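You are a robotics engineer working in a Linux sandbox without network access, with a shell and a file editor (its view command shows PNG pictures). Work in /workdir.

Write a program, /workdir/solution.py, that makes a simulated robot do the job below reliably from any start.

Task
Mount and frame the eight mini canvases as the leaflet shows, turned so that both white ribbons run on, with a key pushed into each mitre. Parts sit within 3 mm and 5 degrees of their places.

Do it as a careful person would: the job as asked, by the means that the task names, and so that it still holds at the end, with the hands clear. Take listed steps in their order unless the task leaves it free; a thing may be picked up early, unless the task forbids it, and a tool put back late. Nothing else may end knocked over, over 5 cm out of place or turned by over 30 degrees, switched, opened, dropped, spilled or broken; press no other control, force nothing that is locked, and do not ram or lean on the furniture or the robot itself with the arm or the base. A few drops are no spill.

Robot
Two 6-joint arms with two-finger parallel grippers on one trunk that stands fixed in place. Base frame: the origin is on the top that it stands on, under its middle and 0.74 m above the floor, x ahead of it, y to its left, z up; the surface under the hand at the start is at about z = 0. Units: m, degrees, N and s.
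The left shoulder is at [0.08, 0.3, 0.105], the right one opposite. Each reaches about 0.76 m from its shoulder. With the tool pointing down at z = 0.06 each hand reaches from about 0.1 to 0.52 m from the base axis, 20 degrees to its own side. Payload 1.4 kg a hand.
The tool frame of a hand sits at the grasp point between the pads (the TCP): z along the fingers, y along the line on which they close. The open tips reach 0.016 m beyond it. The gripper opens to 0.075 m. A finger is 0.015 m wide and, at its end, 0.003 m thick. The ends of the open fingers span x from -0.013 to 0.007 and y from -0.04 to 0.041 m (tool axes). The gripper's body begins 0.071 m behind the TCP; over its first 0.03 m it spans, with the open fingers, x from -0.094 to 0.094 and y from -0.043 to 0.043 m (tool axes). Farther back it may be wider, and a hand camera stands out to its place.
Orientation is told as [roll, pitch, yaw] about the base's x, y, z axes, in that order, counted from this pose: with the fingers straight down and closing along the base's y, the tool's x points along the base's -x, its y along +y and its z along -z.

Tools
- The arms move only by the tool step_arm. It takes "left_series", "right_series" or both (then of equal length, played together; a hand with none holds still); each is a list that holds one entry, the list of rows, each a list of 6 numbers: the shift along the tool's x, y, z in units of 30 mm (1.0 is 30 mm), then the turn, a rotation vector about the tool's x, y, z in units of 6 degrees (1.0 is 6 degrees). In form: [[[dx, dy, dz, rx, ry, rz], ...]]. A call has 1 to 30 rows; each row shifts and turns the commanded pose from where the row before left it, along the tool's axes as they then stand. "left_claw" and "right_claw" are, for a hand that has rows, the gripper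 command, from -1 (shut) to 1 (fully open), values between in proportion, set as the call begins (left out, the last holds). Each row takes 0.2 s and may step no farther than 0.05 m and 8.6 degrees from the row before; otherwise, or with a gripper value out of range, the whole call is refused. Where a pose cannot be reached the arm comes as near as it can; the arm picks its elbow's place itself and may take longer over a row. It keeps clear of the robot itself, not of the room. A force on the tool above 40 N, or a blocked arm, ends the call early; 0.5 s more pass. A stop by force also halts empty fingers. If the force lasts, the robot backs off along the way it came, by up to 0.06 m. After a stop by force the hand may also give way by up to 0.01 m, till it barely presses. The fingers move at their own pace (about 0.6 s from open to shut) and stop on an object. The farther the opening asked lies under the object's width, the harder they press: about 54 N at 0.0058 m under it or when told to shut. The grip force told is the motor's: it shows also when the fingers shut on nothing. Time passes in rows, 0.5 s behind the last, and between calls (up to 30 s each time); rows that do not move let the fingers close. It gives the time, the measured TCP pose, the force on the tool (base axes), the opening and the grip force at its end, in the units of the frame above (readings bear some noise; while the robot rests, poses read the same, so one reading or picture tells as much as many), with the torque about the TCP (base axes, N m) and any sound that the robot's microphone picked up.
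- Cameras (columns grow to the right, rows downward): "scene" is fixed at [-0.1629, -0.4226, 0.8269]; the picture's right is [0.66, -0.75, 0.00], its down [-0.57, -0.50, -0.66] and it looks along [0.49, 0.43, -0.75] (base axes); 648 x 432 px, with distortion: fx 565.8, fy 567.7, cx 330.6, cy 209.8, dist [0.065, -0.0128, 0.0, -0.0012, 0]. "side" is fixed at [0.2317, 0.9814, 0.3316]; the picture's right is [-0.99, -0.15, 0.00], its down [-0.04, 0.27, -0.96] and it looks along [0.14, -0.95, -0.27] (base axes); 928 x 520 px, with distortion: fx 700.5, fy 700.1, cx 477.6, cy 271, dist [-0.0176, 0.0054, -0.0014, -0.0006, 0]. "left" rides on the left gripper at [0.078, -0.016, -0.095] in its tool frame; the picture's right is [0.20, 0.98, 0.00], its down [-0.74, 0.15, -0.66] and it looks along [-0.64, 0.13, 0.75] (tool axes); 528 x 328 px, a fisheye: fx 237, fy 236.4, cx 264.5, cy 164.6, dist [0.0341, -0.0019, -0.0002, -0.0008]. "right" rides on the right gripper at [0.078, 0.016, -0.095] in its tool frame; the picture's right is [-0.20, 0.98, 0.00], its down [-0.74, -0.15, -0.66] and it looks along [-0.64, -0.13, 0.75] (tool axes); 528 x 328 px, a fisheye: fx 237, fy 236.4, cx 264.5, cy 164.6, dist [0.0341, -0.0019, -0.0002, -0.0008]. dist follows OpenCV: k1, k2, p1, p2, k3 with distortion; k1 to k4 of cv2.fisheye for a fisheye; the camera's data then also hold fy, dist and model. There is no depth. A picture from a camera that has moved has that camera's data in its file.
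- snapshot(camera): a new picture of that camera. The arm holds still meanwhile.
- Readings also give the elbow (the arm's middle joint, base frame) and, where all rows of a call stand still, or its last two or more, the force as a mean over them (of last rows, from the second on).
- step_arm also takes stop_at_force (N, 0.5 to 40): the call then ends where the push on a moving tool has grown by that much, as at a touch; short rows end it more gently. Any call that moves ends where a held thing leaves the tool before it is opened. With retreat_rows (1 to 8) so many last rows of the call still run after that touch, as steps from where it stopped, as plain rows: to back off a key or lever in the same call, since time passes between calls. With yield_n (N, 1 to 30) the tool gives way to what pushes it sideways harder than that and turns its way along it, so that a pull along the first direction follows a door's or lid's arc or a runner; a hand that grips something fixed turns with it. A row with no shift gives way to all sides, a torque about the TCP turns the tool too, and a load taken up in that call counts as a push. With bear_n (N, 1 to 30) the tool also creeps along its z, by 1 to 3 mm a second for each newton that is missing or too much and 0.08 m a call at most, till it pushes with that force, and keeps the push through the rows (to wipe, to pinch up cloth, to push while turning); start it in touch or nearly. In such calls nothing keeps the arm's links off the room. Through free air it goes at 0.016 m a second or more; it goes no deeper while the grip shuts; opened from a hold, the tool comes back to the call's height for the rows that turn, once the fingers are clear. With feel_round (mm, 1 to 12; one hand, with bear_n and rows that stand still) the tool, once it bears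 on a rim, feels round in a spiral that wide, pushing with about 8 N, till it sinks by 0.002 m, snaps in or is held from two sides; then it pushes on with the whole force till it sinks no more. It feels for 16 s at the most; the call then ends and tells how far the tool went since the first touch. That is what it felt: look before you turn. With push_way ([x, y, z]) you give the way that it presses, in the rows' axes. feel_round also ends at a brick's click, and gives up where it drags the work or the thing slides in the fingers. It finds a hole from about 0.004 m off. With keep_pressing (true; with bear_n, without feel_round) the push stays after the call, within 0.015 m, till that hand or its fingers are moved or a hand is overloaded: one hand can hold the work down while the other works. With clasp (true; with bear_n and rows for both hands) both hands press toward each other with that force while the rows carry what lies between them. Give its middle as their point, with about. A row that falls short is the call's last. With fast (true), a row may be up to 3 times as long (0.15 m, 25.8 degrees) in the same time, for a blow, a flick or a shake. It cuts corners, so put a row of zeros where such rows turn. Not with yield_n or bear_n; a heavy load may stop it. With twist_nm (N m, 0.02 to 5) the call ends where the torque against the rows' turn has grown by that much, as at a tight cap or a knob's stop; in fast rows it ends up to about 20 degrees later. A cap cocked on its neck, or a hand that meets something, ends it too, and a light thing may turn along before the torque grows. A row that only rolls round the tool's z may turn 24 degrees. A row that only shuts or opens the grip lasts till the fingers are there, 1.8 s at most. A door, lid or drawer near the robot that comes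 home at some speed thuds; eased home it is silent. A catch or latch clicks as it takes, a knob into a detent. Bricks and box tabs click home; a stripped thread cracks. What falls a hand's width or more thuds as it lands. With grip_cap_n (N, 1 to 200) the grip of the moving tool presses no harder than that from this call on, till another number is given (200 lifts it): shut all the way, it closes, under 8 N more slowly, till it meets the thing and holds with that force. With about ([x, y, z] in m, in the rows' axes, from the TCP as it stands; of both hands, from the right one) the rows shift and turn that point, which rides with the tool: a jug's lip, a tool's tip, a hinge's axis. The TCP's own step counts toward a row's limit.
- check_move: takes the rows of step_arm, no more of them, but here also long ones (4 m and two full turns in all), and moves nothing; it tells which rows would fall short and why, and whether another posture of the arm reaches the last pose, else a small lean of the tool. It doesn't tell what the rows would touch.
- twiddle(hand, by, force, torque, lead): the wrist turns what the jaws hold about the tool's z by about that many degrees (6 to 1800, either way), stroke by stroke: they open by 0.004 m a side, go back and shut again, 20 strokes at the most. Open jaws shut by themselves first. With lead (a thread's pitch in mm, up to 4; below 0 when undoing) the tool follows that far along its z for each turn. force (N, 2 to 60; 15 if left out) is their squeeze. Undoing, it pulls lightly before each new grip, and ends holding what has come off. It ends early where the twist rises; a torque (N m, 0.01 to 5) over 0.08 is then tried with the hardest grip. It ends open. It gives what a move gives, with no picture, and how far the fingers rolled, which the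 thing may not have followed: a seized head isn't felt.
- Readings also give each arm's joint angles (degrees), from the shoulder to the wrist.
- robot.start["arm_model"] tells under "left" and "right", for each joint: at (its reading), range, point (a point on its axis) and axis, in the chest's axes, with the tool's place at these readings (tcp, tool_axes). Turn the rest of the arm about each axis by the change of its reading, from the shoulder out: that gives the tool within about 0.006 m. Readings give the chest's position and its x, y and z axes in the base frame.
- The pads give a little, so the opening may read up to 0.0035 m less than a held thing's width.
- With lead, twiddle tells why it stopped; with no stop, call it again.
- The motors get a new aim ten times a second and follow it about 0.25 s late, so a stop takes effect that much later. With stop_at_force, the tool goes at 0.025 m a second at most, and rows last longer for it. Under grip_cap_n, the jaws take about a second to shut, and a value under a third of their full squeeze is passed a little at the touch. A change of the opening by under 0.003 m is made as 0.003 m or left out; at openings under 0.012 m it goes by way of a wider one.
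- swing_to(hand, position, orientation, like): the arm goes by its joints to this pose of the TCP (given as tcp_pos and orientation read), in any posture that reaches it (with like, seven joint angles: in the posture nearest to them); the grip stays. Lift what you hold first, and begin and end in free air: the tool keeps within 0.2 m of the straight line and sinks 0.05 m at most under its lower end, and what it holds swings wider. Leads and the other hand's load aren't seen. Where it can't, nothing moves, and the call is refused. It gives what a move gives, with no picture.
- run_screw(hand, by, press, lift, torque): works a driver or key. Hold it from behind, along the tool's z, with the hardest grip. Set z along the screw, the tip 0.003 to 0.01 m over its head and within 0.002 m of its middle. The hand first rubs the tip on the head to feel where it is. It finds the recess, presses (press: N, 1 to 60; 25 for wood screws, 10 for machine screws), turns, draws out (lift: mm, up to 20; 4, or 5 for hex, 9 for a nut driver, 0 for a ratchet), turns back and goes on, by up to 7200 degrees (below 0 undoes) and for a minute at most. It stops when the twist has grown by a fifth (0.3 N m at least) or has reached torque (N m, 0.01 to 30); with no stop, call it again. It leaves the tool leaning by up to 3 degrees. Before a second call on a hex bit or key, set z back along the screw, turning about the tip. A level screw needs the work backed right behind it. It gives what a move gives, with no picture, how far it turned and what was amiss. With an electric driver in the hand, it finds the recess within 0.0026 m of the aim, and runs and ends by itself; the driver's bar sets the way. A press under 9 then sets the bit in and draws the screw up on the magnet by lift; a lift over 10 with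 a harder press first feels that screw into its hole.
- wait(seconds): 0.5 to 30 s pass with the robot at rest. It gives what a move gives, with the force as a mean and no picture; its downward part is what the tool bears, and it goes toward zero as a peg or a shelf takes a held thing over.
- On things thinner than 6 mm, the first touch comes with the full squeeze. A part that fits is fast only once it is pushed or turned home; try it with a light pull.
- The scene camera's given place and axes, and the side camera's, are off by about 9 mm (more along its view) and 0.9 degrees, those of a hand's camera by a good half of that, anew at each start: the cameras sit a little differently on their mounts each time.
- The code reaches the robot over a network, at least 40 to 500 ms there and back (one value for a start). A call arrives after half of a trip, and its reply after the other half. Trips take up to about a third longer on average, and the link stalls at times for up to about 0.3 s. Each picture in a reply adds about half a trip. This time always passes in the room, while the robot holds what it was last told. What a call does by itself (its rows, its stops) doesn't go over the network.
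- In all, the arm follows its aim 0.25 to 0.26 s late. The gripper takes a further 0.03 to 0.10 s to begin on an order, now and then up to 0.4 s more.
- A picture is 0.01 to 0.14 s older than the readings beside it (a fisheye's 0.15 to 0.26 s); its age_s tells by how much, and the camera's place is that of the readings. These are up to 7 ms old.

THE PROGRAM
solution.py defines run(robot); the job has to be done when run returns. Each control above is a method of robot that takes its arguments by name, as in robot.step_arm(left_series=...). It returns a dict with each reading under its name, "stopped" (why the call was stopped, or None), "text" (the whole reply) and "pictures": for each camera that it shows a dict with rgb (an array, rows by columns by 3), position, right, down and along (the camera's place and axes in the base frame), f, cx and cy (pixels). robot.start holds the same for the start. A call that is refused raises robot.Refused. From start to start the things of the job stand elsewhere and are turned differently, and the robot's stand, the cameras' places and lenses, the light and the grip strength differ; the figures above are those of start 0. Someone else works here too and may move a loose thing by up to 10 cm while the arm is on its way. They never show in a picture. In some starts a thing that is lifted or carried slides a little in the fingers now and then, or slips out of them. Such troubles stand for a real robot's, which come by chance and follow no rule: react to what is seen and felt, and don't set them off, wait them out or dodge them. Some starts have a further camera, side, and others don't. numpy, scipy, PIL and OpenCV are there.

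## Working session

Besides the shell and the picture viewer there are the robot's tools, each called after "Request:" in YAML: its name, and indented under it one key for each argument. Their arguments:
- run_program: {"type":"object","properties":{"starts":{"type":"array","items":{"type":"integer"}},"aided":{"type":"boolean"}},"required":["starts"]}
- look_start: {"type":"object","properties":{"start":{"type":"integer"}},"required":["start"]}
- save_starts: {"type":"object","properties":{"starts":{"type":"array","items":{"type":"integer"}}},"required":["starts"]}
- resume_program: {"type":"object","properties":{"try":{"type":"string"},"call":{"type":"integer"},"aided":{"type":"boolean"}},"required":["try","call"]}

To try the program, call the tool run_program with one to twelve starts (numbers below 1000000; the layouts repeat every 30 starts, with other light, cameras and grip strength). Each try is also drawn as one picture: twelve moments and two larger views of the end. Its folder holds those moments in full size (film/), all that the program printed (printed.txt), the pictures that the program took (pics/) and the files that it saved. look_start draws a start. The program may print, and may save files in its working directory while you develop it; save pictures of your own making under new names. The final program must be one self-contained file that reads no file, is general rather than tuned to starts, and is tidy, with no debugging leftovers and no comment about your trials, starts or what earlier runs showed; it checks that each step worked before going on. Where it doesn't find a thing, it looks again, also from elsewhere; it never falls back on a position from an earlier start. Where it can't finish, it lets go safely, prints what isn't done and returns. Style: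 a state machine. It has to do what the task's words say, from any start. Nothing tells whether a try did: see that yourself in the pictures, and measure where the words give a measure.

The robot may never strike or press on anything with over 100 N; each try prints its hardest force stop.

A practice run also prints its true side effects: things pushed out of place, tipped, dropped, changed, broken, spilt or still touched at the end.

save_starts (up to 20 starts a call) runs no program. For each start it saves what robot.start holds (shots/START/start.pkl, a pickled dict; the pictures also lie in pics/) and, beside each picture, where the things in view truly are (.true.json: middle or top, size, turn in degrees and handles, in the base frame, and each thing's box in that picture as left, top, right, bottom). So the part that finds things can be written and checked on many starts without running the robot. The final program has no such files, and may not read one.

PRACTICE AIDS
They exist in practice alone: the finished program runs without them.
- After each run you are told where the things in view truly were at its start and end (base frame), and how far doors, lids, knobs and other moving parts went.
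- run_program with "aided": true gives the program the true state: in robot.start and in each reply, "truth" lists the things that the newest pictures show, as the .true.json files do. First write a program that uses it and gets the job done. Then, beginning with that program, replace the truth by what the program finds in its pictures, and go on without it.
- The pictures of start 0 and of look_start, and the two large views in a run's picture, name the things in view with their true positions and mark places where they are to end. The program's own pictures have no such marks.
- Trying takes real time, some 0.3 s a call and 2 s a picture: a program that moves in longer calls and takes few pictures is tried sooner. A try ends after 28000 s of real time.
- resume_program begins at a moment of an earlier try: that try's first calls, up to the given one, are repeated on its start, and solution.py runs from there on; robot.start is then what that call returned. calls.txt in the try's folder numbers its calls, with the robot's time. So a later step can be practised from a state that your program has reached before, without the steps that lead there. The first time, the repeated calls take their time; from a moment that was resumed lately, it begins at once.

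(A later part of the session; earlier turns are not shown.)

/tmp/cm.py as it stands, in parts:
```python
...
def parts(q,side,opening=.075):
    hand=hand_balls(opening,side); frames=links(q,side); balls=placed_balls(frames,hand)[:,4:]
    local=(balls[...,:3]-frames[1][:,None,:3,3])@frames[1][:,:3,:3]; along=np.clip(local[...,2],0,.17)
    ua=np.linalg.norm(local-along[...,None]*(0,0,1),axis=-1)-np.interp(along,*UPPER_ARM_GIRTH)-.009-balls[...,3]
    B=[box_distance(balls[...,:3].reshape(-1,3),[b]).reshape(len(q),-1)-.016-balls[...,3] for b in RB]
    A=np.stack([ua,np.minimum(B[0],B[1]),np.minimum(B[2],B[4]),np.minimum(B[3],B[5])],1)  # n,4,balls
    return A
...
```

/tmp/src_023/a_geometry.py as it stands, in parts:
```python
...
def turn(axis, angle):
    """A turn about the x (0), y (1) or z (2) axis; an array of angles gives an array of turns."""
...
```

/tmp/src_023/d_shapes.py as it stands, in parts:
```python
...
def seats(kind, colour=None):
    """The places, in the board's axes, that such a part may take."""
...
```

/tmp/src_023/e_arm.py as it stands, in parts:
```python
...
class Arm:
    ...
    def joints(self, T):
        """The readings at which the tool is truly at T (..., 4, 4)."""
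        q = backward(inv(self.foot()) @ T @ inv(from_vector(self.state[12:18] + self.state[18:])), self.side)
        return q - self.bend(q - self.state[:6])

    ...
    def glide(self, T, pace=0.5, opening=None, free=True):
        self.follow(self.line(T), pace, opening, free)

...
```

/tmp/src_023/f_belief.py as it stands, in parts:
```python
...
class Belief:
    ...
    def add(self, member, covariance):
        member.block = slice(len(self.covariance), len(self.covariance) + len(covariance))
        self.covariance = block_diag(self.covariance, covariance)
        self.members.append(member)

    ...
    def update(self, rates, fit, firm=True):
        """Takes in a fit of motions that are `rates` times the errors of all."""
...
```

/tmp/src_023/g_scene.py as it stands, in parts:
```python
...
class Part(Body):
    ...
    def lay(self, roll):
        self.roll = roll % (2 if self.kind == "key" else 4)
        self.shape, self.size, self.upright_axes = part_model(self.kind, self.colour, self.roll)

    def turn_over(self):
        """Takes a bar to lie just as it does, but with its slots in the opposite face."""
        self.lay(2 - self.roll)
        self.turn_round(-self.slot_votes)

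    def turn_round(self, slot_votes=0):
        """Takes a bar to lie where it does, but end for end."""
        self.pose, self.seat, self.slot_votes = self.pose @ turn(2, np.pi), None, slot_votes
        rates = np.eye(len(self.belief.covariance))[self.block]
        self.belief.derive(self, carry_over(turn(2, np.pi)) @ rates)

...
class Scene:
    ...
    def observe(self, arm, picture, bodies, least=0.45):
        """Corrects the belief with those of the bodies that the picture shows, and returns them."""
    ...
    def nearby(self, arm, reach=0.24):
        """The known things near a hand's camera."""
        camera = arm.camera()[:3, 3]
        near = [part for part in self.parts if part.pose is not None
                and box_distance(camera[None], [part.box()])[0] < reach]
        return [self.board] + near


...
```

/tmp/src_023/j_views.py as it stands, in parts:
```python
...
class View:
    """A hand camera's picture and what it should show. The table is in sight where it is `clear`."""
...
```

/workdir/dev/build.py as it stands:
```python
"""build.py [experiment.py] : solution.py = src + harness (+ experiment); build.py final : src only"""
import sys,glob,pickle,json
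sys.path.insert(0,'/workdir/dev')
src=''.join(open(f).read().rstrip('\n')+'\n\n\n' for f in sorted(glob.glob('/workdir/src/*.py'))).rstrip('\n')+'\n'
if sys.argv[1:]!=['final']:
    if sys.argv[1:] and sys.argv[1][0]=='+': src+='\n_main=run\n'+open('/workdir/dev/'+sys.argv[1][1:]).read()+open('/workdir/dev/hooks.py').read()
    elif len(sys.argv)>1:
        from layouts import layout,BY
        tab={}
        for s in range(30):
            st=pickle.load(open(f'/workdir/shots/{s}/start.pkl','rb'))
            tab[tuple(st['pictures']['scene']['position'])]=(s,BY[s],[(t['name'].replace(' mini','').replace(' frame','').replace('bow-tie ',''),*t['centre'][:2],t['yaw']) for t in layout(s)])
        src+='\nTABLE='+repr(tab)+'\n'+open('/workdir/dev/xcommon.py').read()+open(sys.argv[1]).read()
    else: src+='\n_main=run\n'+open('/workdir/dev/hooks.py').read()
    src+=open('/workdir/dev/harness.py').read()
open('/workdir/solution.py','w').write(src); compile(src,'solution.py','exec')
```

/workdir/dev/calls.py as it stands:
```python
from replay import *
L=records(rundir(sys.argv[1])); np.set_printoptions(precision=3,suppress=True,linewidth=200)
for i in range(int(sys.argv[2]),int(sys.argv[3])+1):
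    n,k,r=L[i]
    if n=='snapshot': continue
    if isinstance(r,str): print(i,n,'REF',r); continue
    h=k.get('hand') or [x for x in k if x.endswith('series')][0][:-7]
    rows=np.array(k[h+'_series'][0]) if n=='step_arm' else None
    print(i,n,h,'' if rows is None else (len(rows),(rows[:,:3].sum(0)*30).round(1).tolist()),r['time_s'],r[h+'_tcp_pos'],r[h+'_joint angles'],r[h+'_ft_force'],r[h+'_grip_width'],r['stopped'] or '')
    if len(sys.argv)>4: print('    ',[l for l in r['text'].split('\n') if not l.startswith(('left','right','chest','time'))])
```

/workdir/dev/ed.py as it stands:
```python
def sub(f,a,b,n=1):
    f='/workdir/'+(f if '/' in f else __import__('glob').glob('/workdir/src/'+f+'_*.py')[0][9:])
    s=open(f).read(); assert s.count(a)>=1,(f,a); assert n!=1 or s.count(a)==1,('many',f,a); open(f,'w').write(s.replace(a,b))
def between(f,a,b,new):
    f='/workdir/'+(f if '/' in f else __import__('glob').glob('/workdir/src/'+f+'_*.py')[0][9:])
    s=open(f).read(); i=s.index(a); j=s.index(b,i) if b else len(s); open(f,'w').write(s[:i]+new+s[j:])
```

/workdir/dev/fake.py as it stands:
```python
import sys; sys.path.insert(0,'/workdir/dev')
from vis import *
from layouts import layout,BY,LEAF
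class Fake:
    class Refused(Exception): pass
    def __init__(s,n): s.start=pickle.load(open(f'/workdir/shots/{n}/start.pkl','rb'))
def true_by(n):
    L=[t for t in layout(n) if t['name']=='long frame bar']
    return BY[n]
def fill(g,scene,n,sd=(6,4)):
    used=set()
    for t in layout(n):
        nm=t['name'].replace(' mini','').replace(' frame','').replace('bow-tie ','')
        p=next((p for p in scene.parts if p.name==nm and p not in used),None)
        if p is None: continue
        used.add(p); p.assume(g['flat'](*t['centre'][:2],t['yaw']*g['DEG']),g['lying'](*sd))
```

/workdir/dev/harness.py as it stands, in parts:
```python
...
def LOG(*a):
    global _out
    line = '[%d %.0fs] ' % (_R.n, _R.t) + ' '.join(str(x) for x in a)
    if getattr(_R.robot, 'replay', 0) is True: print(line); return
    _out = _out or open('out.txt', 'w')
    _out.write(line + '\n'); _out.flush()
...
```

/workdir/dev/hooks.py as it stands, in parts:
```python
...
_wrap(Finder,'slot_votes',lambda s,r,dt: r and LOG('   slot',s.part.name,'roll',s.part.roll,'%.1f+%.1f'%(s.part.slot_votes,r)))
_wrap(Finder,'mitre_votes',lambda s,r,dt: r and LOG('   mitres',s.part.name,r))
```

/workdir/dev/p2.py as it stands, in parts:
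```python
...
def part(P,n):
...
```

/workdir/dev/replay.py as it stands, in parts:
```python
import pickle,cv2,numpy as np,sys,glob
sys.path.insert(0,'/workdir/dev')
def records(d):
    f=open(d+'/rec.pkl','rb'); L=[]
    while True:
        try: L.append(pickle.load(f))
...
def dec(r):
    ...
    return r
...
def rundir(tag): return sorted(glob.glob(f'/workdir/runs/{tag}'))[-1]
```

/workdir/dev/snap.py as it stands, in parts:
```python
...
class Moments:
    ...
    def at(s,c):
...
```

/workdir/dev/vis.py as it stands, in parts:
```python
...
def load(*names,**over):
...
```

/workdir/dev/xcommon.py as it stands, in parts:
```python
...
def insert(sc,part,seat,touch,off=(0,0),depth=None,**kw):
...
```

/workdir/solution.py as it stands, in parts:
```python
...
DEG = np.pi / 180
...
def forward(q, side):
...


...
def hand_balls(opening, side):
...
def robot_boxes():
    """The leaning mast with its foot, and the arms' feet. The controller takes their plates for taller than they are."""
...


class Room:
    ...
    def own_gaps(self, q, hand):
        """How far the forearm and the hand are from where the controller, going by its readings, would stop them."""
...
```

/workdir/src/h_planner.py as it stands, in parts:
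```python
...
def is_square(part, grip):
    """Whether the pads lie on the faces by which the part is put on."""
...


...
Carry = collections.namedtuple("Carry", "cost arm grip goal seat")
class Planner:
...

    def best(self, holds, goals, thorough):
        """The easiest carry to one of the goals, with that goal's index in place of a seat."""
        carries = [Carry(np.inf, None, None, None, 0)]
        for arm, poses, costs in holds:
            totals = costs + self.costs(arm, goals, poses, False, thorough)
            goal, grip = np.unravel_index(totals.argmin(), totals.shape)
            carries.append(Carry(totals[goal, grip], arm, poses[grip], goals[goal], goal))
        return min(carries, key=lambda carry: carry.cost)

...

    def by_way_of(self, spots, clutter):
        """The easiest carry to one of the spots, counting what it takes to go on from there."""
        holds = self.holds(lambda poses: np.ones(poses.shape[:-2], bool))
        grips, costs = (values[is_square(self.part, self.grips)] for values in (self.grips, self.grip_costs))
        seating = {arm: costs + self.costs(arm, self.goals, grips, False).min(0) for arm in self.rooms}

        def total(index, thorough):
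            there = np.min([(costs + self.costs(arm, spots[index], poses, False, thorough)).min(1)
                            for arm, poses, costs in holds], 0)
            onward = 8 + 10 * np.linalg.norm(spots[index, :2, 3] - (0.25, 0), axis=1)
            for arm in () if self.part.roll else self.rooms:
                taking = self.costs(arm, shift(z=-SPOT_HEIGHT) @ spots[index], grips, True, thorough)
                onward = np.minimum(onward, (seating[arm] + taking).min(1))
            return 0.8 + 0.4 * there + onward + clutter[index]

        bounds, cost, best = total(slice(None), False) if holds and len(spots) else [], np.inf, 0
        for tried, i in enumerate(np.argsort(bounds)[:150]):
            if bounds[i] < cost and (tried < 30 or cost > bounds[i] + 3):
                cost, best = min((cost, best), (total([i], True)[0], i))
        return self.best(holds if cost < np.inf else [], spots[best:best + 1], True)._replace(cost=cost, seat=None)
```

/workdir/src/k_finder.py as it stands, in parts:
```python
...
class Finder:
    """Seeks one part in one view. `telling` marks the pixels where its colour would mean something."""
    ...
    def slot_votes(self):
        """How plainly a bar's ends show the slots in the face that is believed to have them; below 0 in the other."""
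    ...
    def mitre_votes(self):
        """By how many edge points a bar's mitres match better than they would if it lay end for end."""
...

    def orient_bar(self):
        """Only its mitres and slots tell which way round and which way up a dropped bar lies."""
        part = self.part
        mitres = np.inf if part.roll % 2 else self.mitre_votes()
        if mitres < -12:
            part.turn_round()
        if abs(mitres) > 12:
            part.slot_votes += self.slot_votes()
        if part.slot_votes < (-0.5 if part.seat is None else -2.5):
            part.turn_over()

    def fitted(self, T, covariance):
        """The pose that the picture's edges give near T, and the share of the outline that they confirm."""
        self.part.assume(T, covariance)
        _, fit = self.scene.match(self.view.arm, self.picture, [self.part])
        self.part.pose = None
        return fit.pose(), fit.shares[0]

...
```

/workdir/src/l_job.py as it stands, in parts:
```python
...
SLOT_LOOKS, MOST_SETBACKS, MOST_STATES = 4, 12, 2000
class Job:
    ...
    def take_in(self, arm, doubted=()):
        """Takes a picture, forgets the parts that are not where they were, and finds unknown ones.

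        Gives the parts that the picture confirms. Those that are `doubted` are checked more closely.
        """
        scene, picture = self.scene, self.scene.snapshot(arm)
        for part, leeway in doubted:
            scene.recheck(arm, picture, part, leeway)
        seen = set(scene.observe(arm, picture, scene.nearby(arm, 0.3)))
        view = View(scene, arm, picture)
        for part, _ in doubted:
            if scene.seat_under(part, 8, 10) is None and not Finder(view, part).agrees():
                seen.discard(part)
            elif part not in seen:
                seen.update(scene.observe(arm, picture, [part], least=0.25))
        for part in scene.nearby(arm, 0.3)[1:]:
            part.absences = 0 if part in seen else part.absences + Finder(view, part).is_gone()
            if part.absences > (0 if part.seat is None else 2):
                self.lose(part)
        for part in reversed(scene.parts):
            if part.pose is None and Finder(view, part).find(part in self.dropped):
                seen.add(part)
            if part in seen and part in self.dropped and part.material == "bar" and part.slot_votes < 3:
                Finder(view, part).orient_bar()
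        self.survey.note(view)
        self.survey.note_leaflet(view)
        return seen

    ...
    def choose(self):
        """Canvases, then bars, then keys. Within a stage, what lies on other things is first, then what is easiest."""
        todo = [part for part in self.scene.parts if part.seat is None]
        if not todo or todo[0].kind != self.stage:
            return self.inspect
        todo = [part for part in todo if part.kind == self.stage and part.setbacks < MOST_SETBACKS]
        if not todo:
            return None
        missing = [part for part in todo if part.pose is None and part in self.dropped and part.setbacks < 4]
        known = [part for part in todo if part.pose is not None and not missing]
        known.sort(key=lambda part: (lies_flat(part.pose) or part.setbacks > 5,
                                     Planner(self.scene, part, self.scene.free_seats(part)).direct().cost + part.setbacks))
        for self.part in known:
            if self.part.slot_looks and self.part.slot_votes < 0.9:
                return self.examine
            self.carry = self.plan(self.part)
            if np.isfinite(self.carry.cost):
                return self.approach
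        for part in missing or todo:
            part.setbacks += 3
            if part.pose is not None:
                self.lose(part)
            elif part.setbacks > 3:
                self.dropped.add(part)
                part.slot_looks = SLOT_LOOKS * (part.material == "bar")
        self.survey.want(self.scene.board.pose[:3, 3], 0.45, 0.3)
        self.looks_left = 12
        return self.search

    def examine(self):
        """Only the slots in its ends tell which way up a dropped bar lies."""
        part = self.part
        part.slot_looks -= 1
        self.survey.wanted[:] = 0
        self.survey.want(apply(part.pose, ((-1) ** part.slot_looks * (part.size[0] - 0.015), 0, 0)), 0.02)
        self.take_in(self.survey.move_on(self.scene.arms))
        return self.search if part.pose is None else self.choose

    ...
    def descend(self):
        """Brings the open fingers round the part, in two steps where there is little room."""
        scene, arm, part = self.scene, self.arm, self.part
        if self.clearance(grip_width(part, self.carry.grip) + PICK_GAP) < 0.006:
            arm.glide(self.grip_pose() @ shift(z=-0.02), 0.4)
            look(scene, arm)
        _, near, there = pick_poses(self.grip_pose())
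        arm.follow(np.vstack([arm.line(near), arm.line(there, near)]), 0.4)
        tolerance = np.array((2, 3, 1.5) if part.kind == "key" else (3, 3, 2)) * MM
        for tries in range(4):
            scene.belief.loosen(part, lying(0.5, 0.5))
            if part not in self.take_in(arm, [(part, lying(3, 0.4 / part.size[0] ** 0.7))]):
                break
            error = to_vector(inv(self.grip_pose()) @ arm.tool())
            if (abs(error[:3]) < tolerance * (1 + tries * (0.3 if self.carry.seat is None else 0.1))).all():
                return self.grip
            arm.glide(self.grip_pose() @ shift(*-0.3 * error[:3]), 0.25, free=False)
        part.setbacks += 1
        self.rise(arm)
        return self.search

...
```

```bash
cd /workdir/dev && python calls.py 024_start143 441 456 t | cut -c1-420; grep -n "key" ../runs/024_start143/out.txt | sed -n 8,14p | cut -c1-200; tail -32 ../runs/024_start143/out.txt | cut -c1-200
```

```text
441 step_arm left (3, [-3.4, -2.5, -14.1]) 694.6 [0.4087, 0.5407, 0.0308] [-34.7, 34.1, 0.0, 80.8, 53.1, 93.1, 12.6] [-1.6, -1.5, 1.0] 0.0229 
     []
442 step_arm left (8, [-14.7, -2.2, -68.8]) 696.8 [0.409, 0.5392, 0.0813] [-34.5, 32.5, 0.0, 71.8, 63.5, 93.1, 12.7] [0.1, 0.0, -2.4] 0.0229 
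     []
444 step_arm left (18, [283.2, -253.1, -50.7]) 701.2 [0.1856, 0.2674, 0.0987] [17.7, -33.3, 0.0, 133.1, 70.2, 85.8, -26.3] [2.6, 0.3, 1.7] 0.0229 
     []
446 step_arm left (9, [-6.5, 5.2, 31.2]) 702.7 [0.1859, 0.2674, 0.0933] [17.8, -33.1, 0.0, 134.3, 69.2, 85.8, -26.4] [0.6, 0.5, 1.9] 0.0229 
     []
447 swing_to left  703.5 [0.1852, 0.2678, 0.0925] [17.7, -33.1, 0.0, 134.4, 69.1, 85.9, -26.4] [0.5, 1.2, -0.4] 0.0229 
     []
448 swing_to left  704.3 [0.1853, 0.268, 0.0925] [17.6, -33.1, 0.0, 134.4, 69.1, 85.9, -26.4] [0.1, 0.2, -0.4] 0.0229 
     []
449 swing_to right  705.1 [0.2778, -0.3, 0.2588] [0.0, -30.2, 0.0, 100.6, 69.9, 90.0, -0.2] [0.6, 0.0, -1.1] 0.0299 
     []
450 step_arm left (3, [-5.6, -2.0, -10.6]) 706.3 [0.1871, 0.2647, 0.0976] [18.7, -33.0, 0.0, 133.3, 69.6, 85.9, -26.0] [1.1, 1.6, -2.7] 0.0229 
     []
452 step_arm left (8, [4.4, 3.5, 37.5]) 707.6 [0.1865, 0.2653, 0.0934] [18.5, -33.1, 0.0, 134.3, 68.8, 85.8, -26.2] [0.1, 0.4, 2.0] 0.0229 
     []
453 swing_to left  708.5 [0.187, 0.2653, 0.0935] [18.5, -33.0, 0.0, 134.2, 68.8, 85.9, -26.1] [0.3, 0.0, 0.4] 0.0229 
     []
454 swing_to left  709.4 [0.187, 0.2655, 0.0935] [18.4, -33.0, 0.0, 134.2, 68.8, 85.9, -26.1] [-0.2, 0.2, 0.2] 0.0229 
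     []
455 swing_to right  710.1 [0.2778, -0.3, 0.2589] [-0.1, -30.2, 0.0, 100.6, 69.9, 89.9, -0.2] [-0.7, -0.4, -0.7] 0.0299 
     []
456 step_arm left (3, [-1.1, 3.8, -11.3]) 711.5 [0.1886, 0.268, 0.0974] [17.3, -33.2, 0.0, 133.4, 69.4, 85.9, -26.8] [-0.4, -1.6, -2.6] 0.0229 
     []
19:[25 66s]    found key (0.412 0.535 -0.000 y137 t0) 
22:[25 66s] search -> search missing oran,long,key 
23:[27 70s]    found key (0.477 0.388 -0.000 y73 t0) 
193:[381 615s] choose -> approach key (0.114 -0.021 0.000 y118 t0) left cost 0.01 pitch 0 seat (0.350 0.269 0.028 y135 t0) sb0 
198:[393 632s] bring -> aim key (0.350 0.270 0.071 y135 t1) left cost 0.00 pitch 0 seat (0.350 0.269 0.028 y135 t0) sb0 
205:[411 649s] choose -> approach key (0.440 -0.120 0.000 y-161 t0) right cost 0.03 pitch 0 seat (0.193 -0.021 0.028 y-45 t0) sb0 
210:[422 670s] bring -> aim key (0.193 -0.023 0.067 y-45 t0) right cost 0.01 pitch 1 seat (0.193 -0.021 0.028 y-45 t0) sb0 
[551 817s] recover -> bring  
[553 818s] bring -> aim key (0.191 0.268 0.068 y-134 t0) left cost 0.03 pitch 9 seat (0.191 0.267 0.028 y-135 t0) sb7 
[555 820s] !! aim Interrupted the arm fell short or lost its load
[557 822s] recover -> bring  
[559 823s] bring -> aim key (0.192 0.267 0.068 y-134 t0) left cost 0.03 pitch 9 seat (0.191 0.267 0.028 y-135 t0) sb8 
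[561 825s] !! aim Interrupted the arm fell short or lost its load
[563 827s] recover -> bring  
[565 828s] bring -> aim key (0.191 0.267 0.067 y-134 t0) left cost 0.03 pitch 10 seat (0.191 0.267 0.028 y-135 t0) sb9 
[567 830s] !! aim Interrupted the arm fell short or lost its load
[569 832s] recover -> bring  
[571 833s] bring -> aim key (0.191 0.267 0.068 y-134 t0) left cost 0.03 pitch 10 seat (0.191 0.267 0.028 y-135 t0) sb10 
[573 835s] !! aim Interrupted the arm fell short or lost its load
[575 837s] recover -> bring  
[577 838s] bring -> aim key (0.191 0.267 0.068 y-135 t0) left cost 0.03 pitch 10 seat (0.191 0.267 0.028 y-135 t0) sb11 
[579 841s] !! aim Interrupted the arm fell short or lost its load
[584 845s]    LOST key True
[585 848s] recover -> search  
[587 851s] search -> search missing key 
[590 863s]    found key (0.195 0.269 0.025 y-135 t1) fallen roll 0
[590 863s] search -> search missing  
[590 863s] choose -> approach key (0.136 -0.109 0.000 y2 t0) right cost 0.39 pitch 10 seat (0.352 -0.020 0.028 y-135 t0) sb6 
[593 870s] approach -> descend [ -0.92   0.93 -50.36  -0.57  -0.20   0.42] 
[595 873s] descend -> grip [ 0.33 -0.59 -0.56 -0.17 -0.25 -0.02] 
[596 875s] grip -> lift 0.0229 
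[598 877s] lift -> bring  
[600 882s] bring -> aim key (0.349 -0.019 0.069 y-134 t1) right cost 0.06 pitch 11 seat (0.352 -0.020 0.028 y-135 t0) sb6 
[623 902s] aim -> ease_in [ 0.15 -0.10  8.12  1.59 -0.55 -2.43] m0 n9 [-2.5 -1.5  0.4] 
[623 902s] ease_in -> press [ 0.15 -0.10  8.12  1.59 -0.55 -2.43] m0 n0 [-2.5 -1.5  0.4] 
[625 905s]    push [ 0.  0. -3.] [ 0.48  0.11  0.17  0.19 -0.21  0.25] [2.7 3.2 3.8]
[625 905s] press -> release [ 0.48  0.11  0.17  0.19 -0.21  0.25] m0 n0 [2.7 3.2 3.8] 
[628 908s] release -> choose [ 0.56 -0.06  0.12  0.22 -0.20  0.38] m0 n0 [ 0.1 -0.3 -1.7] 
[628 908s] choose -> None  
```

```bash
cd /workdir/dev && python - <<'E'
from replay import *
L=records(rundir('024_start143'))
for i in (446,452):
    n,k,r=L[i]; print(r['text'][:900]); print('--')
import sys; sys.path.insert(0,'/workdir')
from solution import *
class A: side=1
class R(Room):
    def __init__(s): s.arm=A(); s.robot=robot_boxes()
r=R()
for q in ([17.7,-33.3,133.1,70.2,85.8,-26.3],[17.8,-33.1,134.3,69.2,85.8,-26.4],[17.8,-30.5,138.5,62,85.8,-26.4]):
    q=np.array([q])*DEG
    print(q/DEG, r.own_gaps(q,hand_balls(0.03,1)), forward(q[0],1)[:3,3])
E
grep -l "fell short" ../runs/02[0-4]*/out.txt
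```

```text
time_s: 702.7
left_tcp_pos: [0.1859, 0.2674, 0.0933]
left_orientation: [0.6, -10.6, -44.6]
left_ft_force: [0.6, 0.5, 1.9]
left_moment: [0.07, 0.06, 0.05]
left_grip_width: 0.0229
left_gripper_force: 54.8
left_joint angles: [17.8, -33.1, 0.0, 134.3, 69.2, 85.8, -26.4]
left_elbow: [-0.0581, 0.338, 0.3259]
left hand out of reach, approached as far as the arm can: row 2 (row 2: the arm would meet the robot's body; short by 0.004 m and 0.0 degrees)
right_tcp_pos: [0.2777, -0.3014, 0.2591]
right_orientation: [-0.2, -39.7, 0.0]
right_ft_force: [0.2, 1.4, 1.3]
right_moment: [0.06, 0.06, 0.04]
right_grip_width: 0.0299
right_gripper_force: 0.1
right_joint angles: [-0.3, -30.2, 0.0, 100.6, 69.9, 90.0, -0.3]
right_elbow: [-0.0531, -0.2991, 0.3329]
left joints allow a turn about the tool's z of: [90.0, 0.0]
chest position: [-0.0001, -0.0001, 0.105]
chest axes: [[1.0, 0.0, 0.0], [0.0, 1.0, 0.0], [0.0, 
--
time_s: 707.6
left_tcp_pos: [0.1865, 0.2653, 0.0934]
left_orientation: [0.7, -10.8, -45.1]
left_ft_force: [0.1, 0.4, 2.0]
left_moment: [0.08, 0.02, -0.01]
left_grip_width: 0.0229
left_gripper_force: 55.2
left_joint angles: [18.5, -33.1, 0.0, 134.3, 68.8, 85.8, -26.2]
left_elbow: [-0.0579, 0.339, 0.3258]
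left hand out of reach, approached as far as the arm can: row 2 (row 2: the arm would meet the robot's body; short by 0.006 m and 0.0 degrees)
right_tcp_pos: [0.2778, -0.2999, 0.2589]
right_orientation: [-0.1, -39.7, 0.2]
right_ft_force: [0.2, -1.0, -0.7]
right_moment: [-0.02, -0.05, 0.04]
right_grip_width: 0.0299
right_gripper_force: 0.1
right_joint angles: [0.0, -30.2, 0.0, 100.6, 69.9, 90.0, -0.2]
right_elbow: [-0.0529, -0.3, 0.333]
left joints allow a turn about the tool's z of: [90.0, 0.0]
chest position: [-0.0001, -0.0001, 0.105]
chest axes: [[1.0, 0.0, 0.0], [0.0, 1.0, 0.0], [0.0, 
--
[[ 17.7 -33.3 133.1  70.2  85.8 -26.3]] [0.00599656] [0.1858136  0.26747194 0.09861109]
[[ 17.8 -33.1 134.3  69.2  85.8 -26.4]] [0.00305533] [0.18525335 0.26748607 0.0929478 ]
[[ 17.8 -30.5 138.5  62.   85.8 -26.4]] [-0.00844689] [0.19615459 0.26398607 0.06936008]
../runs/020_start65/out.txt
../runs/022_start71/out.txt
../runs/024_start143/out.txt
```

```bash
cd /workdir/dev && python - <<'E'
from ed import *
between('h','    def best(self, holds, goals, thorough):','    def by_way_of(','''    def seating(self, arm, grips):
        """How hard it is to put the part on each seat with each grip. Pressing takes some room from the robot itself."""
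        costs = self.costs(arm, self.goals, grips, False, False)
        able = np.isfinite(costs)
        if able.any():
            gaps = self.rooms[arm].own_gaps(arm.joints((self.goals[:, None] @ grips)[able]), hand_balls(0.03, arm.side))
            costs[able] += np.where(gaps > 0.004, 3 * np.maximum(0, 1 - gaps / 0.016), np.inf)
        return costs

    @staticmethod
    def best(holds, goals, putting):
        """The easiest carry to one of the goals, with that goal's index in place of a seat."""
        carries = [Carry(np.inf, None, None, None, 0)]
        for arm, poses, costs in holds:
            totals = costs + putting(arm, poses)
            goal, grip = np.unravel_index(totals.argmin(), totals.shape)
            carries.append(Carry(totals[goal, grip], arm, poses[grip], goals[goal], goal))
        return min(carries, key=lambda carry: carry.cost)

    def direct(self):
        holds = [] if self.part.roll else self.holds(lambda poses: is_square(self.part, poses))
        carry = self.best(holds, self.goals, self.seating)
        return carry._replace(seat=self.seats[carry.seat])

''')
sub('h','''costs + self.costs(arm, self.goals, grips, False).min(0) for arm''','''costs + self.seating(arm, grips).min(0) for arm''')
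sub('h','''        return self.best(holds if cost < np.inf else [], spots[best:best + 1], True)._replace(cost=cost, seat=None)''',
'''        spot = spots[best:best + 1]
        carry = self.best(holds if cost < np.inf else [], spot, lambda arm, poses: self.costs(arm, spot, poses, False))
        return carry._replace(cost=cost, seat=None)''')
E
python build.py; cat feas.py; cat layouts.py | head -50
```

```text
from fake import *
import time
g=load(); globals().update(g)
for s in (map(int,sys.argv[1:]) if sys.argv[1:] else range(30)):
    R=Fake(s); j=Job(R); sc=j.scene; sc.board.assume(flat(.271 if s==23 else .321,BY[s],0),lying(10,1)); sc.leaflet_places=(LEAF.get(s,0)+np.array([-3,3]))*MM; fill(g,sc,s); o=[]; t=time.time()
    for a in sc.arms: a.state[3]=float(os.environ.get('D4',0))*DEG; a.state[6]=float(os.environ.get('D4',0))*3.9*MM
    if s==1: sc.parts[2].assume(flat(.624,-.472,-136*DEG),lying(1,1))
    j.survey=sv=Survey.__new__(Survey); sv.scene=sc; sv.map=grid(np.arange(-0.05, 0.75, CELL), np.arange(-0.9, 0.9, CELL)); sv.bare=sv.map[...,1]<BY[s]+.6
    if s==27: sc.parts[15].assume(flat(.642,-.225,158*DEG),lying(1,1))
    for kind in ('canvas','short bar','long bar','key'):
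        todo=[p for p in sc.parts if p.kind==kind and p.pose is not None]
        o+=['?']*sum(p.kind==kind and p.pose is None for p in sc.parts)
        while todo:
            p=min(todo,key=lambda p:Planner(sc,p,sc.free_seats(p)).direct().cost); c=j.plan(p)
            if not np.isfinite(c.cost) or p.detours>3: o.append('XX'+p.name[:3]); c=c._replace(seat=sc.free_seats(p)[0])
            else:
                pit=np.degrees(np.arccos(np.clip(-c.grip[2,2],-1,1))); o.append('%s%s%.1f'%('*' if c.seat is None else '',c.arm.name[0],c.cost)+('/%d'%round(pit) if pit>1 else '')+('L%d'%round(np.degrees(np.arcsin(c.grip[2,1]))) if abs(c.grip[2,1])>.01 else ''))
            if c.seat is None: p.pose=shift(z=-SPOT_HEIGHT)@c.goal; p.detours+=1
            else: p.seat=c.seat; p.pose=sc.board.pose@p.seat; todo.remove(p)
        o.append('|')
    print(s,BY[s],' '.join(o),'%.0fs'%(time.time()-t),flush=True)
import json,glob,numpy as np
def layout(s):
    th={}
    for f in glob.glob(f'/workdir/shots/{s}/pics/*.true.json'):
        for t in json.load(open(f))['things']: th[(t['name'],tuple(t['centre']))]=t
    return [t for k,t in sorted(th.items())]
BY={0: 0.0748, 1: -0.1252, 2: -0.1252, 3: 0.1748, 4: 0.0748, 5: -0.3252, 6: -0.0252, 7: -0.3252, 8: -0.1252, 9: -0.0252, 10: -0.0252, 11: -0.3252, 12: 0.0248, 13: -0.1252, 14: -0.0252, 15: -0.0252, 16: 0.0748, 17: -0.2252, 18: -0.2252, 19: 0.0248, 20: 0.1748, 21: 0.0748, 22: -0.1252, 23: 0.1248, 24: 0.1748, 25: 0.1748, 26: -0.1252, 27: 0.0248, 28: -0.0252, 29: -0.3252}
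if __name__=='__main__':
  for s in range(30):
    o=[]
    for t in layout(s):
        c=np.array(t['centre'][:2]); d=[np.linalg.norm(c-[.06,y]) for y in(.3,-.3)]
        if min(d)>0.52 or min(d)<0.2: o.append('%s %.2f/%.2f'%(t['name'][:4],*d))
    print(s,BY[s],' | '.join(o))
LEAF={3:-81,4:-28,5:12,8:-12,10:-18,15:18,20:-22,23:-9}
```

```bash
cd /workdir/dev && export OMP_NUM_THREADS=1 OPENBLAS_NUM_THREADS=1 && (python feas.py $(seq 0 14) > /tmp/f1.txt 2>&1 & python feas.py $(seq 15 29) > /tmp/f2.txt 2>&1; wait); cat /tmp/f1.txt /tmp/f2.txt | sed -E 's/ [lr]0\.[0-9](\/[0-9]+)?/ ./g'
```

```text
0 0.0748 . . . . . . *r1.3/20 . *r1.0/20 . | . *r0.8 . | . l1.1/20 | . . . *l1.5/10 . | 8s
1 -0.1252 . . . . . r1.2/28 *l0.8 . *r1.5/36 . | . . | . *r1.2/20 . | . . . *r2.1/32 . | 7s
2 -0.1252 . . . l1.2/20 *l1.6/36 . *r1.2/20 . *r0.8 . *l0.9/10 . | . *r0.8 . | . *r1.2/20 . | . . . . | 10s
3 0.1748 . . . . . l1.3/20 *r1.0/10 . *l1.9/36 . | . r1.0/28 | . . | . . . *r0.8 . | 6s
4 0.0748 . . . . . . *r0.8 . *l1.1/20 . | . . | . . | . . *r1.0/20 . *l1.6/10 . | 7s
5 -0.3252 . . . . . r1.1/28 *r1.0/20 . *r1.5/20 . | . . | . . | . . . *r2.1/19L-11 . | 8s
6 -0.0252 . . . . . l1.0/10 l1.2/28 r1.3/10 | . *r1.2/20 . | . r1.3/28 | . . . . | 4s
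7 -0.3252 . . . . . *r1.1/20 . *l1.7/36 . *r2.0/43 . | . . | . r1.1/10 | . . *r1.0/20 . *r2.3/43 . | 5s
8 -0.1252 . . . . . . . l1.1/28 | . r1.4/20 | . . | . . . *l0.8 . | 4s
9 -0.0252 . . . . . l1.0/20 r1.2/28 *l0.8 . | . . | . *r1.4/28 . | . . . l1.1/28 | 5s
10 -0.0252 . . . . . . . r1.0 | . . | . r1.4/28 | . . . . | 3s
11 -0.3252 . . . . . . . *r1.4/36 . | . *r0.9 . | . r1.1/10 | . . . *r1.7/36 . | 4s
12 0.0248 . . . . r1.2/28 *r1.2/20 . *l1.2/20 . *r0.8 . | . . | . *l1.8/28 . | . . . . | 9s
13 -0.1252 . . . . . *l0.9 . *l0.9/10 . *r0.9/10 . | . . | . *r1.1/10 . | . . . *l1.9/48 . | 9s
14 -0.0252 . . . . . l1.4/28 *r1.0/20 . *r0.8 . | . r1.3/28 | . r1.4/28 | . . . r1.1/20 | 5s
15 -0.0252 . . . . l1.2/28 r1.3/20 *l0.9/10 . *l1.2/10 . | . *r0.8 . | . l1.4/28 | . . . *l2.2/48 . | 7s
16 0.0748 . . . . . . *r1.0/20 . *l1.6/36 . | . . | . *l1.5/10 . | . . . *l2.2/43 . | 7s
17 -0.2252 . . . . . r1.0/10 *l0.8 . *l1.0/20 . | . . | . r1.1/10 | . . . *r1.4/28 . | 6s
18 -0.2252 . . . . . r1.5/28 *l1.4/36 . *l2.5/48 . | . . | . . | . . . *r1.4/20 . | 5s
19 0.0248 . . . . . *r0.8 . *l0.8 . *l1.9/36 . | . *l0.9 . | . l1.4/28 | . . . . | 7s
20 0.1748 . . . . . *r0.8 . *l1.7/36 . *r0.8 . | . . | . l1.0/10 | ? . . *r1.1/20 . | 8s
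21 0.0748 . . . . . . . *r0.9/10 . | . . | . l1.3/28 | . . . r1.3/28 | 4s
22 -0.1252 . . . . . . r1.1/28 *r1.8/20 . | . . | . . | . . l1.0/10 *l1.3/28 . | 4s
23 0.1248 . . . . . . *r0.8 . *l1.0/10 . | . . | . . | . . . *l1.5 . | 6s
24 0.1748 . . . . . *r0.9/10 . *r0.9/10 . *l2.4/43 . | . . | . l1.0/10 | . . . *r1.2/20 . | 6s
25 0.1748 . . . . . *r0.8 . *l1.5 . *l1.4/36 . | . . | . l1.0/10 | . . . *r1.1/20 . | 7s
26 -0.1252 . . . . . . *l1.0/20 . *l0.8 . | . . | . *r1.2/20 . | . . l1.1/20 *r1.1/10 . | 8s
27 0.0248 . . . . l1.1/28 r1.2/28 *r1.5/32 . *l1.0/10 . | . . | . r1.4/28 | . . . *r2.0/42 . | 6s
28 -0.0252 . . . . . *r0.8 . *l1.1/20 . *l1.6/36 . | . . | . *l1.4/28 . | . . r1.4/20 *l1.4/20 . | 10s
29 -0.3252 . . . . . . r1.3/28 *r2.9/48 . | . . | . . | . . *r1.6/36 . *r1.8/43 . | 5s
```

```bash
cd /workdir/dev && export OMP_NUM_THREADS=1 OPENBLAS_NUM_THREADS=1 && cat > mit.py <<'E'
from snap import *
from vis import *
import time
g=load(); globals().update(g)
for tag in sys.argv[1:]:
    M=Moments(g,tag); out={i:[] for i in range(8,12)}; t=0;n=0
    for c,st in M.S.items():
        if 'take_in' not in st['stack']: continue
        if all(st['parts'][i][1] is not None or st['parts'][i][0] is None for i in out): continue
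        sc,arm,pic,part,st=M.at(c)
        near=[p for p in sc.nearby(arm,0.3)[1:] if p.material=='bar' and p.seat is None and not p.holder]
        if not near: continue
        seen=sc.observe(arm,pic,sc.nearby(arm,0.3)); view=View(sc,arm,pic)
        for p in near:
            if p in seen:
                t0=time.time(); v=Finder(view,p).mitre_votes(); t+=time.time()-t0;n+=1
                out[sc.parts.index(p)].append('%s%d'%('*' if p is part and ('approach' in st['stack'] or 'descend' in st['stack']) else '',v))
    print(tag,'%.2fs'%(t/max(n,1)))
    for i,v in out.items(): print('   ',i,' '.join(v[:30]),flush=True)
E
(python mit.py 022_start103 022_start108 022_start114 022_start71 022_start79 > /tmp/f1.txt 2>&1 & (python mit.py 019_start61 019_start62 019_start63 019_start65 019_start67 > /tmp/f2.txt 2>&1); wait); cat /tmp/f1.txt /tmp/f2.txt
```

```text
022_start103 0.04s
    8 42 29 30 58 19 41 17 *35 *20 35 *34 *-32 *0
    9 3 47 38 9 26 3 47 10 0 0 37 26 33 26 34 32 15 -1 *21 *0
    10 4 75 25 5 26 20 36 29 0 37 48 71 90 32 65 54 *63 *54 71 *56 *65 48 *29 *30 27 64 40 38 *55 *55
    11 67 19 74 83 81 0 28 36 82 48 45 39 46 26 13 *42 *46 52 *59 *62 49 *41 *36 32 *39 *31 51 35 35 *30
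022_start108 0.05s
    8 39 35 41 25 30 15 20 34 19 6 15 0 0 35 *33 *11
    9 39 8 48 27 45 33 39 27 26 78 85 47 *24 *0
    10 30 59 38 36 38 29 0 39 24 44 46 76 *53 *54
    11 40 20 38 12 35 80 41 29 84 38 11 38 45 8 *45 *45
022_start114 0.05s
    8 9 28 34 32 15 43 33 24 39 13 18 28 0 0 *36 *26 *0 26 *20 *0
    9 27 23 30 22 8 40 76 40 61 38 35 39 20 0 36 89 *0 *0
    10 22 22 84 78 35 32 41 43 40 76 11 4 *44 *57
    11 13 0 84 46 34 34 41 45 49 48 *50 *46
022_start71 0.04s
    8 *22 *7
    9 18 38 37 32 39 33 30 32 9 *29 *0
    10 37 35 78 30 42 72 44 41 63 42 0 55 14 75 65 *42 *47
    11 84 24 82 29 39 44 7 1 19 33 82 11 39 46 *47 *44 *45 *23 *2 *5
022_start79 0.04s
    8 11 71 44 33 17 14 71 77 9 44 37 25 17 26 34 *30 *26
    9 38 26 82 38 38 29 46 65 23 28 18 27 49 25 30 60 44 21 59 63 0 *28 *14
    10 73 11 19 48 81 83 40 71 16 60 21 20 43 *56 *48
    11 18 33 36 31 91 80 69 29 *61 *72 67 *48 *38
019_start61 0.00s
    8 
    9 
    10 
    11 
019_start62 0.04s
    8 0
    9 *0
    10 
    11 
019_start63 0.05s
    8 
    9 -13
    10 -8 8
    11 *-17
019_start65 0.03s
    8 0 0 -5
    9 0
    10 -9
    11 
019_start67 0.03s
    8 
    9 -4 0 0 0
    10 9
    11 10
```

```bash
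cd /workdir && grep -n "slot_votes\|slot_looks\|SLOT_LOOKS" src/* dev/*.py | cut -c1-200
```

```text
src/g_scene.py:36:        self.setbacks = self.detours = self.absences = self.doubts = self.slot_votes = self.slot_looks = 0
src/g_scene.py:46:        self.turn_round(-self.slot_votes)
src/g_scene.py:48:    def turn_round(self, slot_votes=0):
src/g_scene.py:50:        self.pose, self.seat, self.slot_votes = self.pose @ turn(2, np.pi), None, slot_votes
src/k_finder.py:144:    def slot_votes(self):
src/k_finder.py:177:            part.slot_votes += self.slot_votes()
src/k_finder.py:178:        if part.slot_votes < (-0.5 if part.seat is None else -2.5):
src/l_job.py:17:SLOT_LOOKS, MOST_SETBACKS, MOST_STATES = 4, 12, 2000
src/l_job.py:114:            if part in seen and part in self.dropped and part.material == "bar" and part.slot_votes < 3:
src/l_job.py:132:        part.absences = part.slot_votes = 0
src/l_job.py:133:        part.slot_looks = SLOT_LOOKS * (part in self.dropped and part.material == "bar")
src/l_job.py:164:            if self.part.slot_looks and self.part.slot_votes < 0.9:
src/l_job.py:175:                part.slot_looks = SLOT_LOOKS * (part.material == "bar")
src/l_job.py:183:        part.slot_looks -= 1
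src/l_job.py:185:        self.survey.want(apply(part.pose, ((-1) ** part.slot_looks * (part.size[0] - 0.015), 0, 0)), 0.02)
src/l_job.py:308:            part.slot_votes, part.slot_looks = 2 * (part.roll % 2), SLOT_LOOKS * (part.material == "bar")
dev/fa.py:24:                if r=='roll0' and p.material=='bar': r+=' votes%+d'%np.sign(round(Finder(v,p).slot_votes()*.9))
dev/hooks.py:32:_wrap(Finder,'slot_votes',lambda s,r,dt: r and LOG('   slot',s.part.name,'roll',s.part.roll,'%.1f+%.1f'%(s.part.slot_votes,r)))
```

```bash
cd /workdir/dev && python - <<'E'
from ed import *
sub('g','''        self.setbacks = self.detours = self.absences = self.doubts = self.slot_votes = self.slot_looks = 0
        self.lay(0)
''','''        self.setbacks = self.detours = self.absences = self.doubts = 0
        self.lay(0)
        self.question()

    def question(self, votes=0):
        """A bar's ends have to be looked at till enough `votes` confirm how it lies, or no `looks` are left."""
        self.votes, self.looks = votes, 4 * (self.material == "bar")
''')
sub('g','self.turn_round(-self.slot_votes)','self.turn_round(-self.votes)')
sub('g','def turn_round(self, slot_votes=0):','def turn_round(self, votes=0):')
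sub('g','self.pose, self.seat, self.slot_votes = self.pose @ turn(2, np.pi), None, slot_votes','self.pose, self.seat, self.votes = self.pose @ turn(2, np.pi), None, votes')
between('k','    def orient_bar(self):','    def fitted(','''    def orient_bar(self, fallen):
        """Only its mitres tell which way round a bar lies, and only its slots which way up a fallen one does."""
        part = self.part
        mitres = np.inf if part.roll % 2 else self.mitre_votes()
        if mitres < -12:
            part.turn_round()
        if abs(mitres) > 12 and part.votes < 3:
            part.votes += self.slot_votes() if fallen else 1
        if part.votes < (-0.5 if part.seat is None else -2.5):
            part.turn_over()

''')
sub('l','SLOT_LOOKS, MOST_SETBACKS, MOST_STATES = 4, 12, 2000','MOST_SETBACKS, MOST_STATES = 12, 2000')
sub('l','''            if part in seen and part in self.dropped and part.material == "bar" and part.slot_votes < 3:
                Finder(view, part).orient_bar()''','''            if part in seen and part.material == "bar":
                Finder(view, part).orient_bar(part in self.dropped)''')
sub('l','''        part.absences = part.slot_votes = 0
        part.slot_looks = SLOT_LOOKS * (part in self.dropped and part.material == "bar")
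''','''        part.absences = 0
        part.question()
''')
sub('l','if self.part.slot_looks and self.part.slot_votes < 0.9:','if self.part.looks and self.part.votes < 0.9:')
sub('l','''                self.dropped.add(part)
                part.slot_looks = SLOT_LOOKS * (part.material == "bar")
''','''                self.dropped.add(part)
''')
sub('l','''        """Only the slots in its ends tell which way up a dropped bar lies."""
        part = self.part
        part.slot_looks -= 1''','''        """Looks at one end of a bar, to tell how it lies."""
        part = self.part
        part.looks -= 1''')
sub('l','(-1) ** part.slot_looks *','(-1) ** part.looks *')
sub('l','''            part.slot_votes, part.slot_looks = 2 * (part.roll % 2), SLOT_LOOKS * (part.material == "bar")
''','''            part.question(2 * (part.roll % 2))
''')
sub('dev/hooks.py','s.part.slot_votes,r','s.part.votes,r')
sub('dev/hooks.py',"lambda s,r,dt: r and LOG('   mitres'","lambda s,r,dt: r<-3 and LOG('   mitres'")
E
python build.py; cat rolltest.py; grep -n "seen" ../src/l_job.py
```

```text
# dev only: tips some parts over first, forgets them, and then does bars and keys only
_oc,_osd,_ocs,_olay=Job.choose,Job.set_down,Job.check_seats,Part.lay
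def _lay(p,roll):
    if getattr(p,'_fake',None) is not None:
        roll,p._fake,p._tipped=p._true+roll-p._fake,None,roll!=p._fake
    _olay(p,roll)
Part.lay=_lay
def choose(j):
    sc=j.scene
    if not hasattr(j,'_script'):
        def easy(kind): return sorted([p for p in sc.parts if p.kind==kind and p.pose is not None],key=lambda p:np.linalg.norm(p.pose[:2,3]-(.3,sc.board.pose[1,3])))
        n=int(abs(sc.board.pose[1,3])*20+.5)
        j._script=[[easy('short bar')[0],1+n%2],[easy('long bar')[0],2-n%2],[easy('key')[0],1],[easy('key')[1],1]]; j._done=[]
        for p in sc.parts[:8]:
            if p.pose is None: p.assume(flat(3,3,0),lying(1,1))
            p.seat=inv(sc.board.pose)@p.pose
        j.stage='long bar'
    while j._script:
        p=j._script[0][0]
        if getattr(p,'_tipped',False): p._tipped=False; j._script[0][1]-=1; LOG('TIPPED',p.name,p.roll,_P(p.pose))
        if j._script[0][1]==0 or p.pose is None or p.setbacks>3:
            j._done.append(j._script.pop(0)[0]); p._fake=None
            if not j._script:
                for p in j._done:
                    p.setbacks=p.detours=0; LOG('FORGET',p.name,p.roll,_P(p.pose))
                    if p.pose is not None: j.lose(p,fallen=True)
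                return j.search
            continue
        if getattr(p,'_fake',None) is None:
            p._true=p.roll; p.roll=p._fake=2 if p.roll==0 else 4-p.roll
        j.part=p; j.carry=j.plan(p)
        if np.isfinite(j.carry.cost): return j.approach
        p.setbacks=9
    return _oc(j)
Job.choose=choose
Job.check_seats=lambda j,arm,parts:_ocs(j,arm,[p for p in parts if p.kind!='canvas'])|{p for p in parts if p.kind=='canvas'}
100:        seen = set(scene.observe(arm, picture, scene.nearby(arm, 0.3)))
104:                seen.discard(part)
105:            elif part not in seen:
106:                seen.update(scene.observe(arm, picture, [part], least=0.25))
108:            part.absences = 0 if part in seen else part.absences + Finder(view, part).is_gone()
113:                seen.add(part)
114:            if part in seen and part.material == "bar":
118:        return seen
431:        """Gives the parts that a look confirms. One that is seen off its seat twice running has to be done again."""
433:        seen = self.take_in(arm, [(part, spread(2, 0.25 / part.size[0] ** 0.7)) for part in parts])
434:        for part in [part for part in parts if part in seen and part.seat is not None]:
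438:                seen.discard(part)
442:        return seen
447:        unseen = {part for part in scene.parts if part.seat is not None}
449:            if unseen and (looks < 4 or any(part.doubts for part in unseen)):
451:                for part in unseen:
453:                unseen -= self.check_seats(self.survey.move_on(scene.arms), unseen)
454:                unseen = {part for part in unseen if part.seat is not None}
```

```bash
cd /workdir/dev && python - <<'E'
from ed import *
sub('l','''                return self.grip
            arm.glide(''','''                return self.grip
            if np.linalg.norm(error[3:]) > 25 * DEG:
                break
            arm.glide(''')
E
python build.py; cd ..; rm -rf /tmp/src_025; cp -r src /tmp/src_025; du -sh runs; df -h /workdir | tail -1
```

```text
11G	runs
/dev/vda        252G   12G   70G  15% /
```

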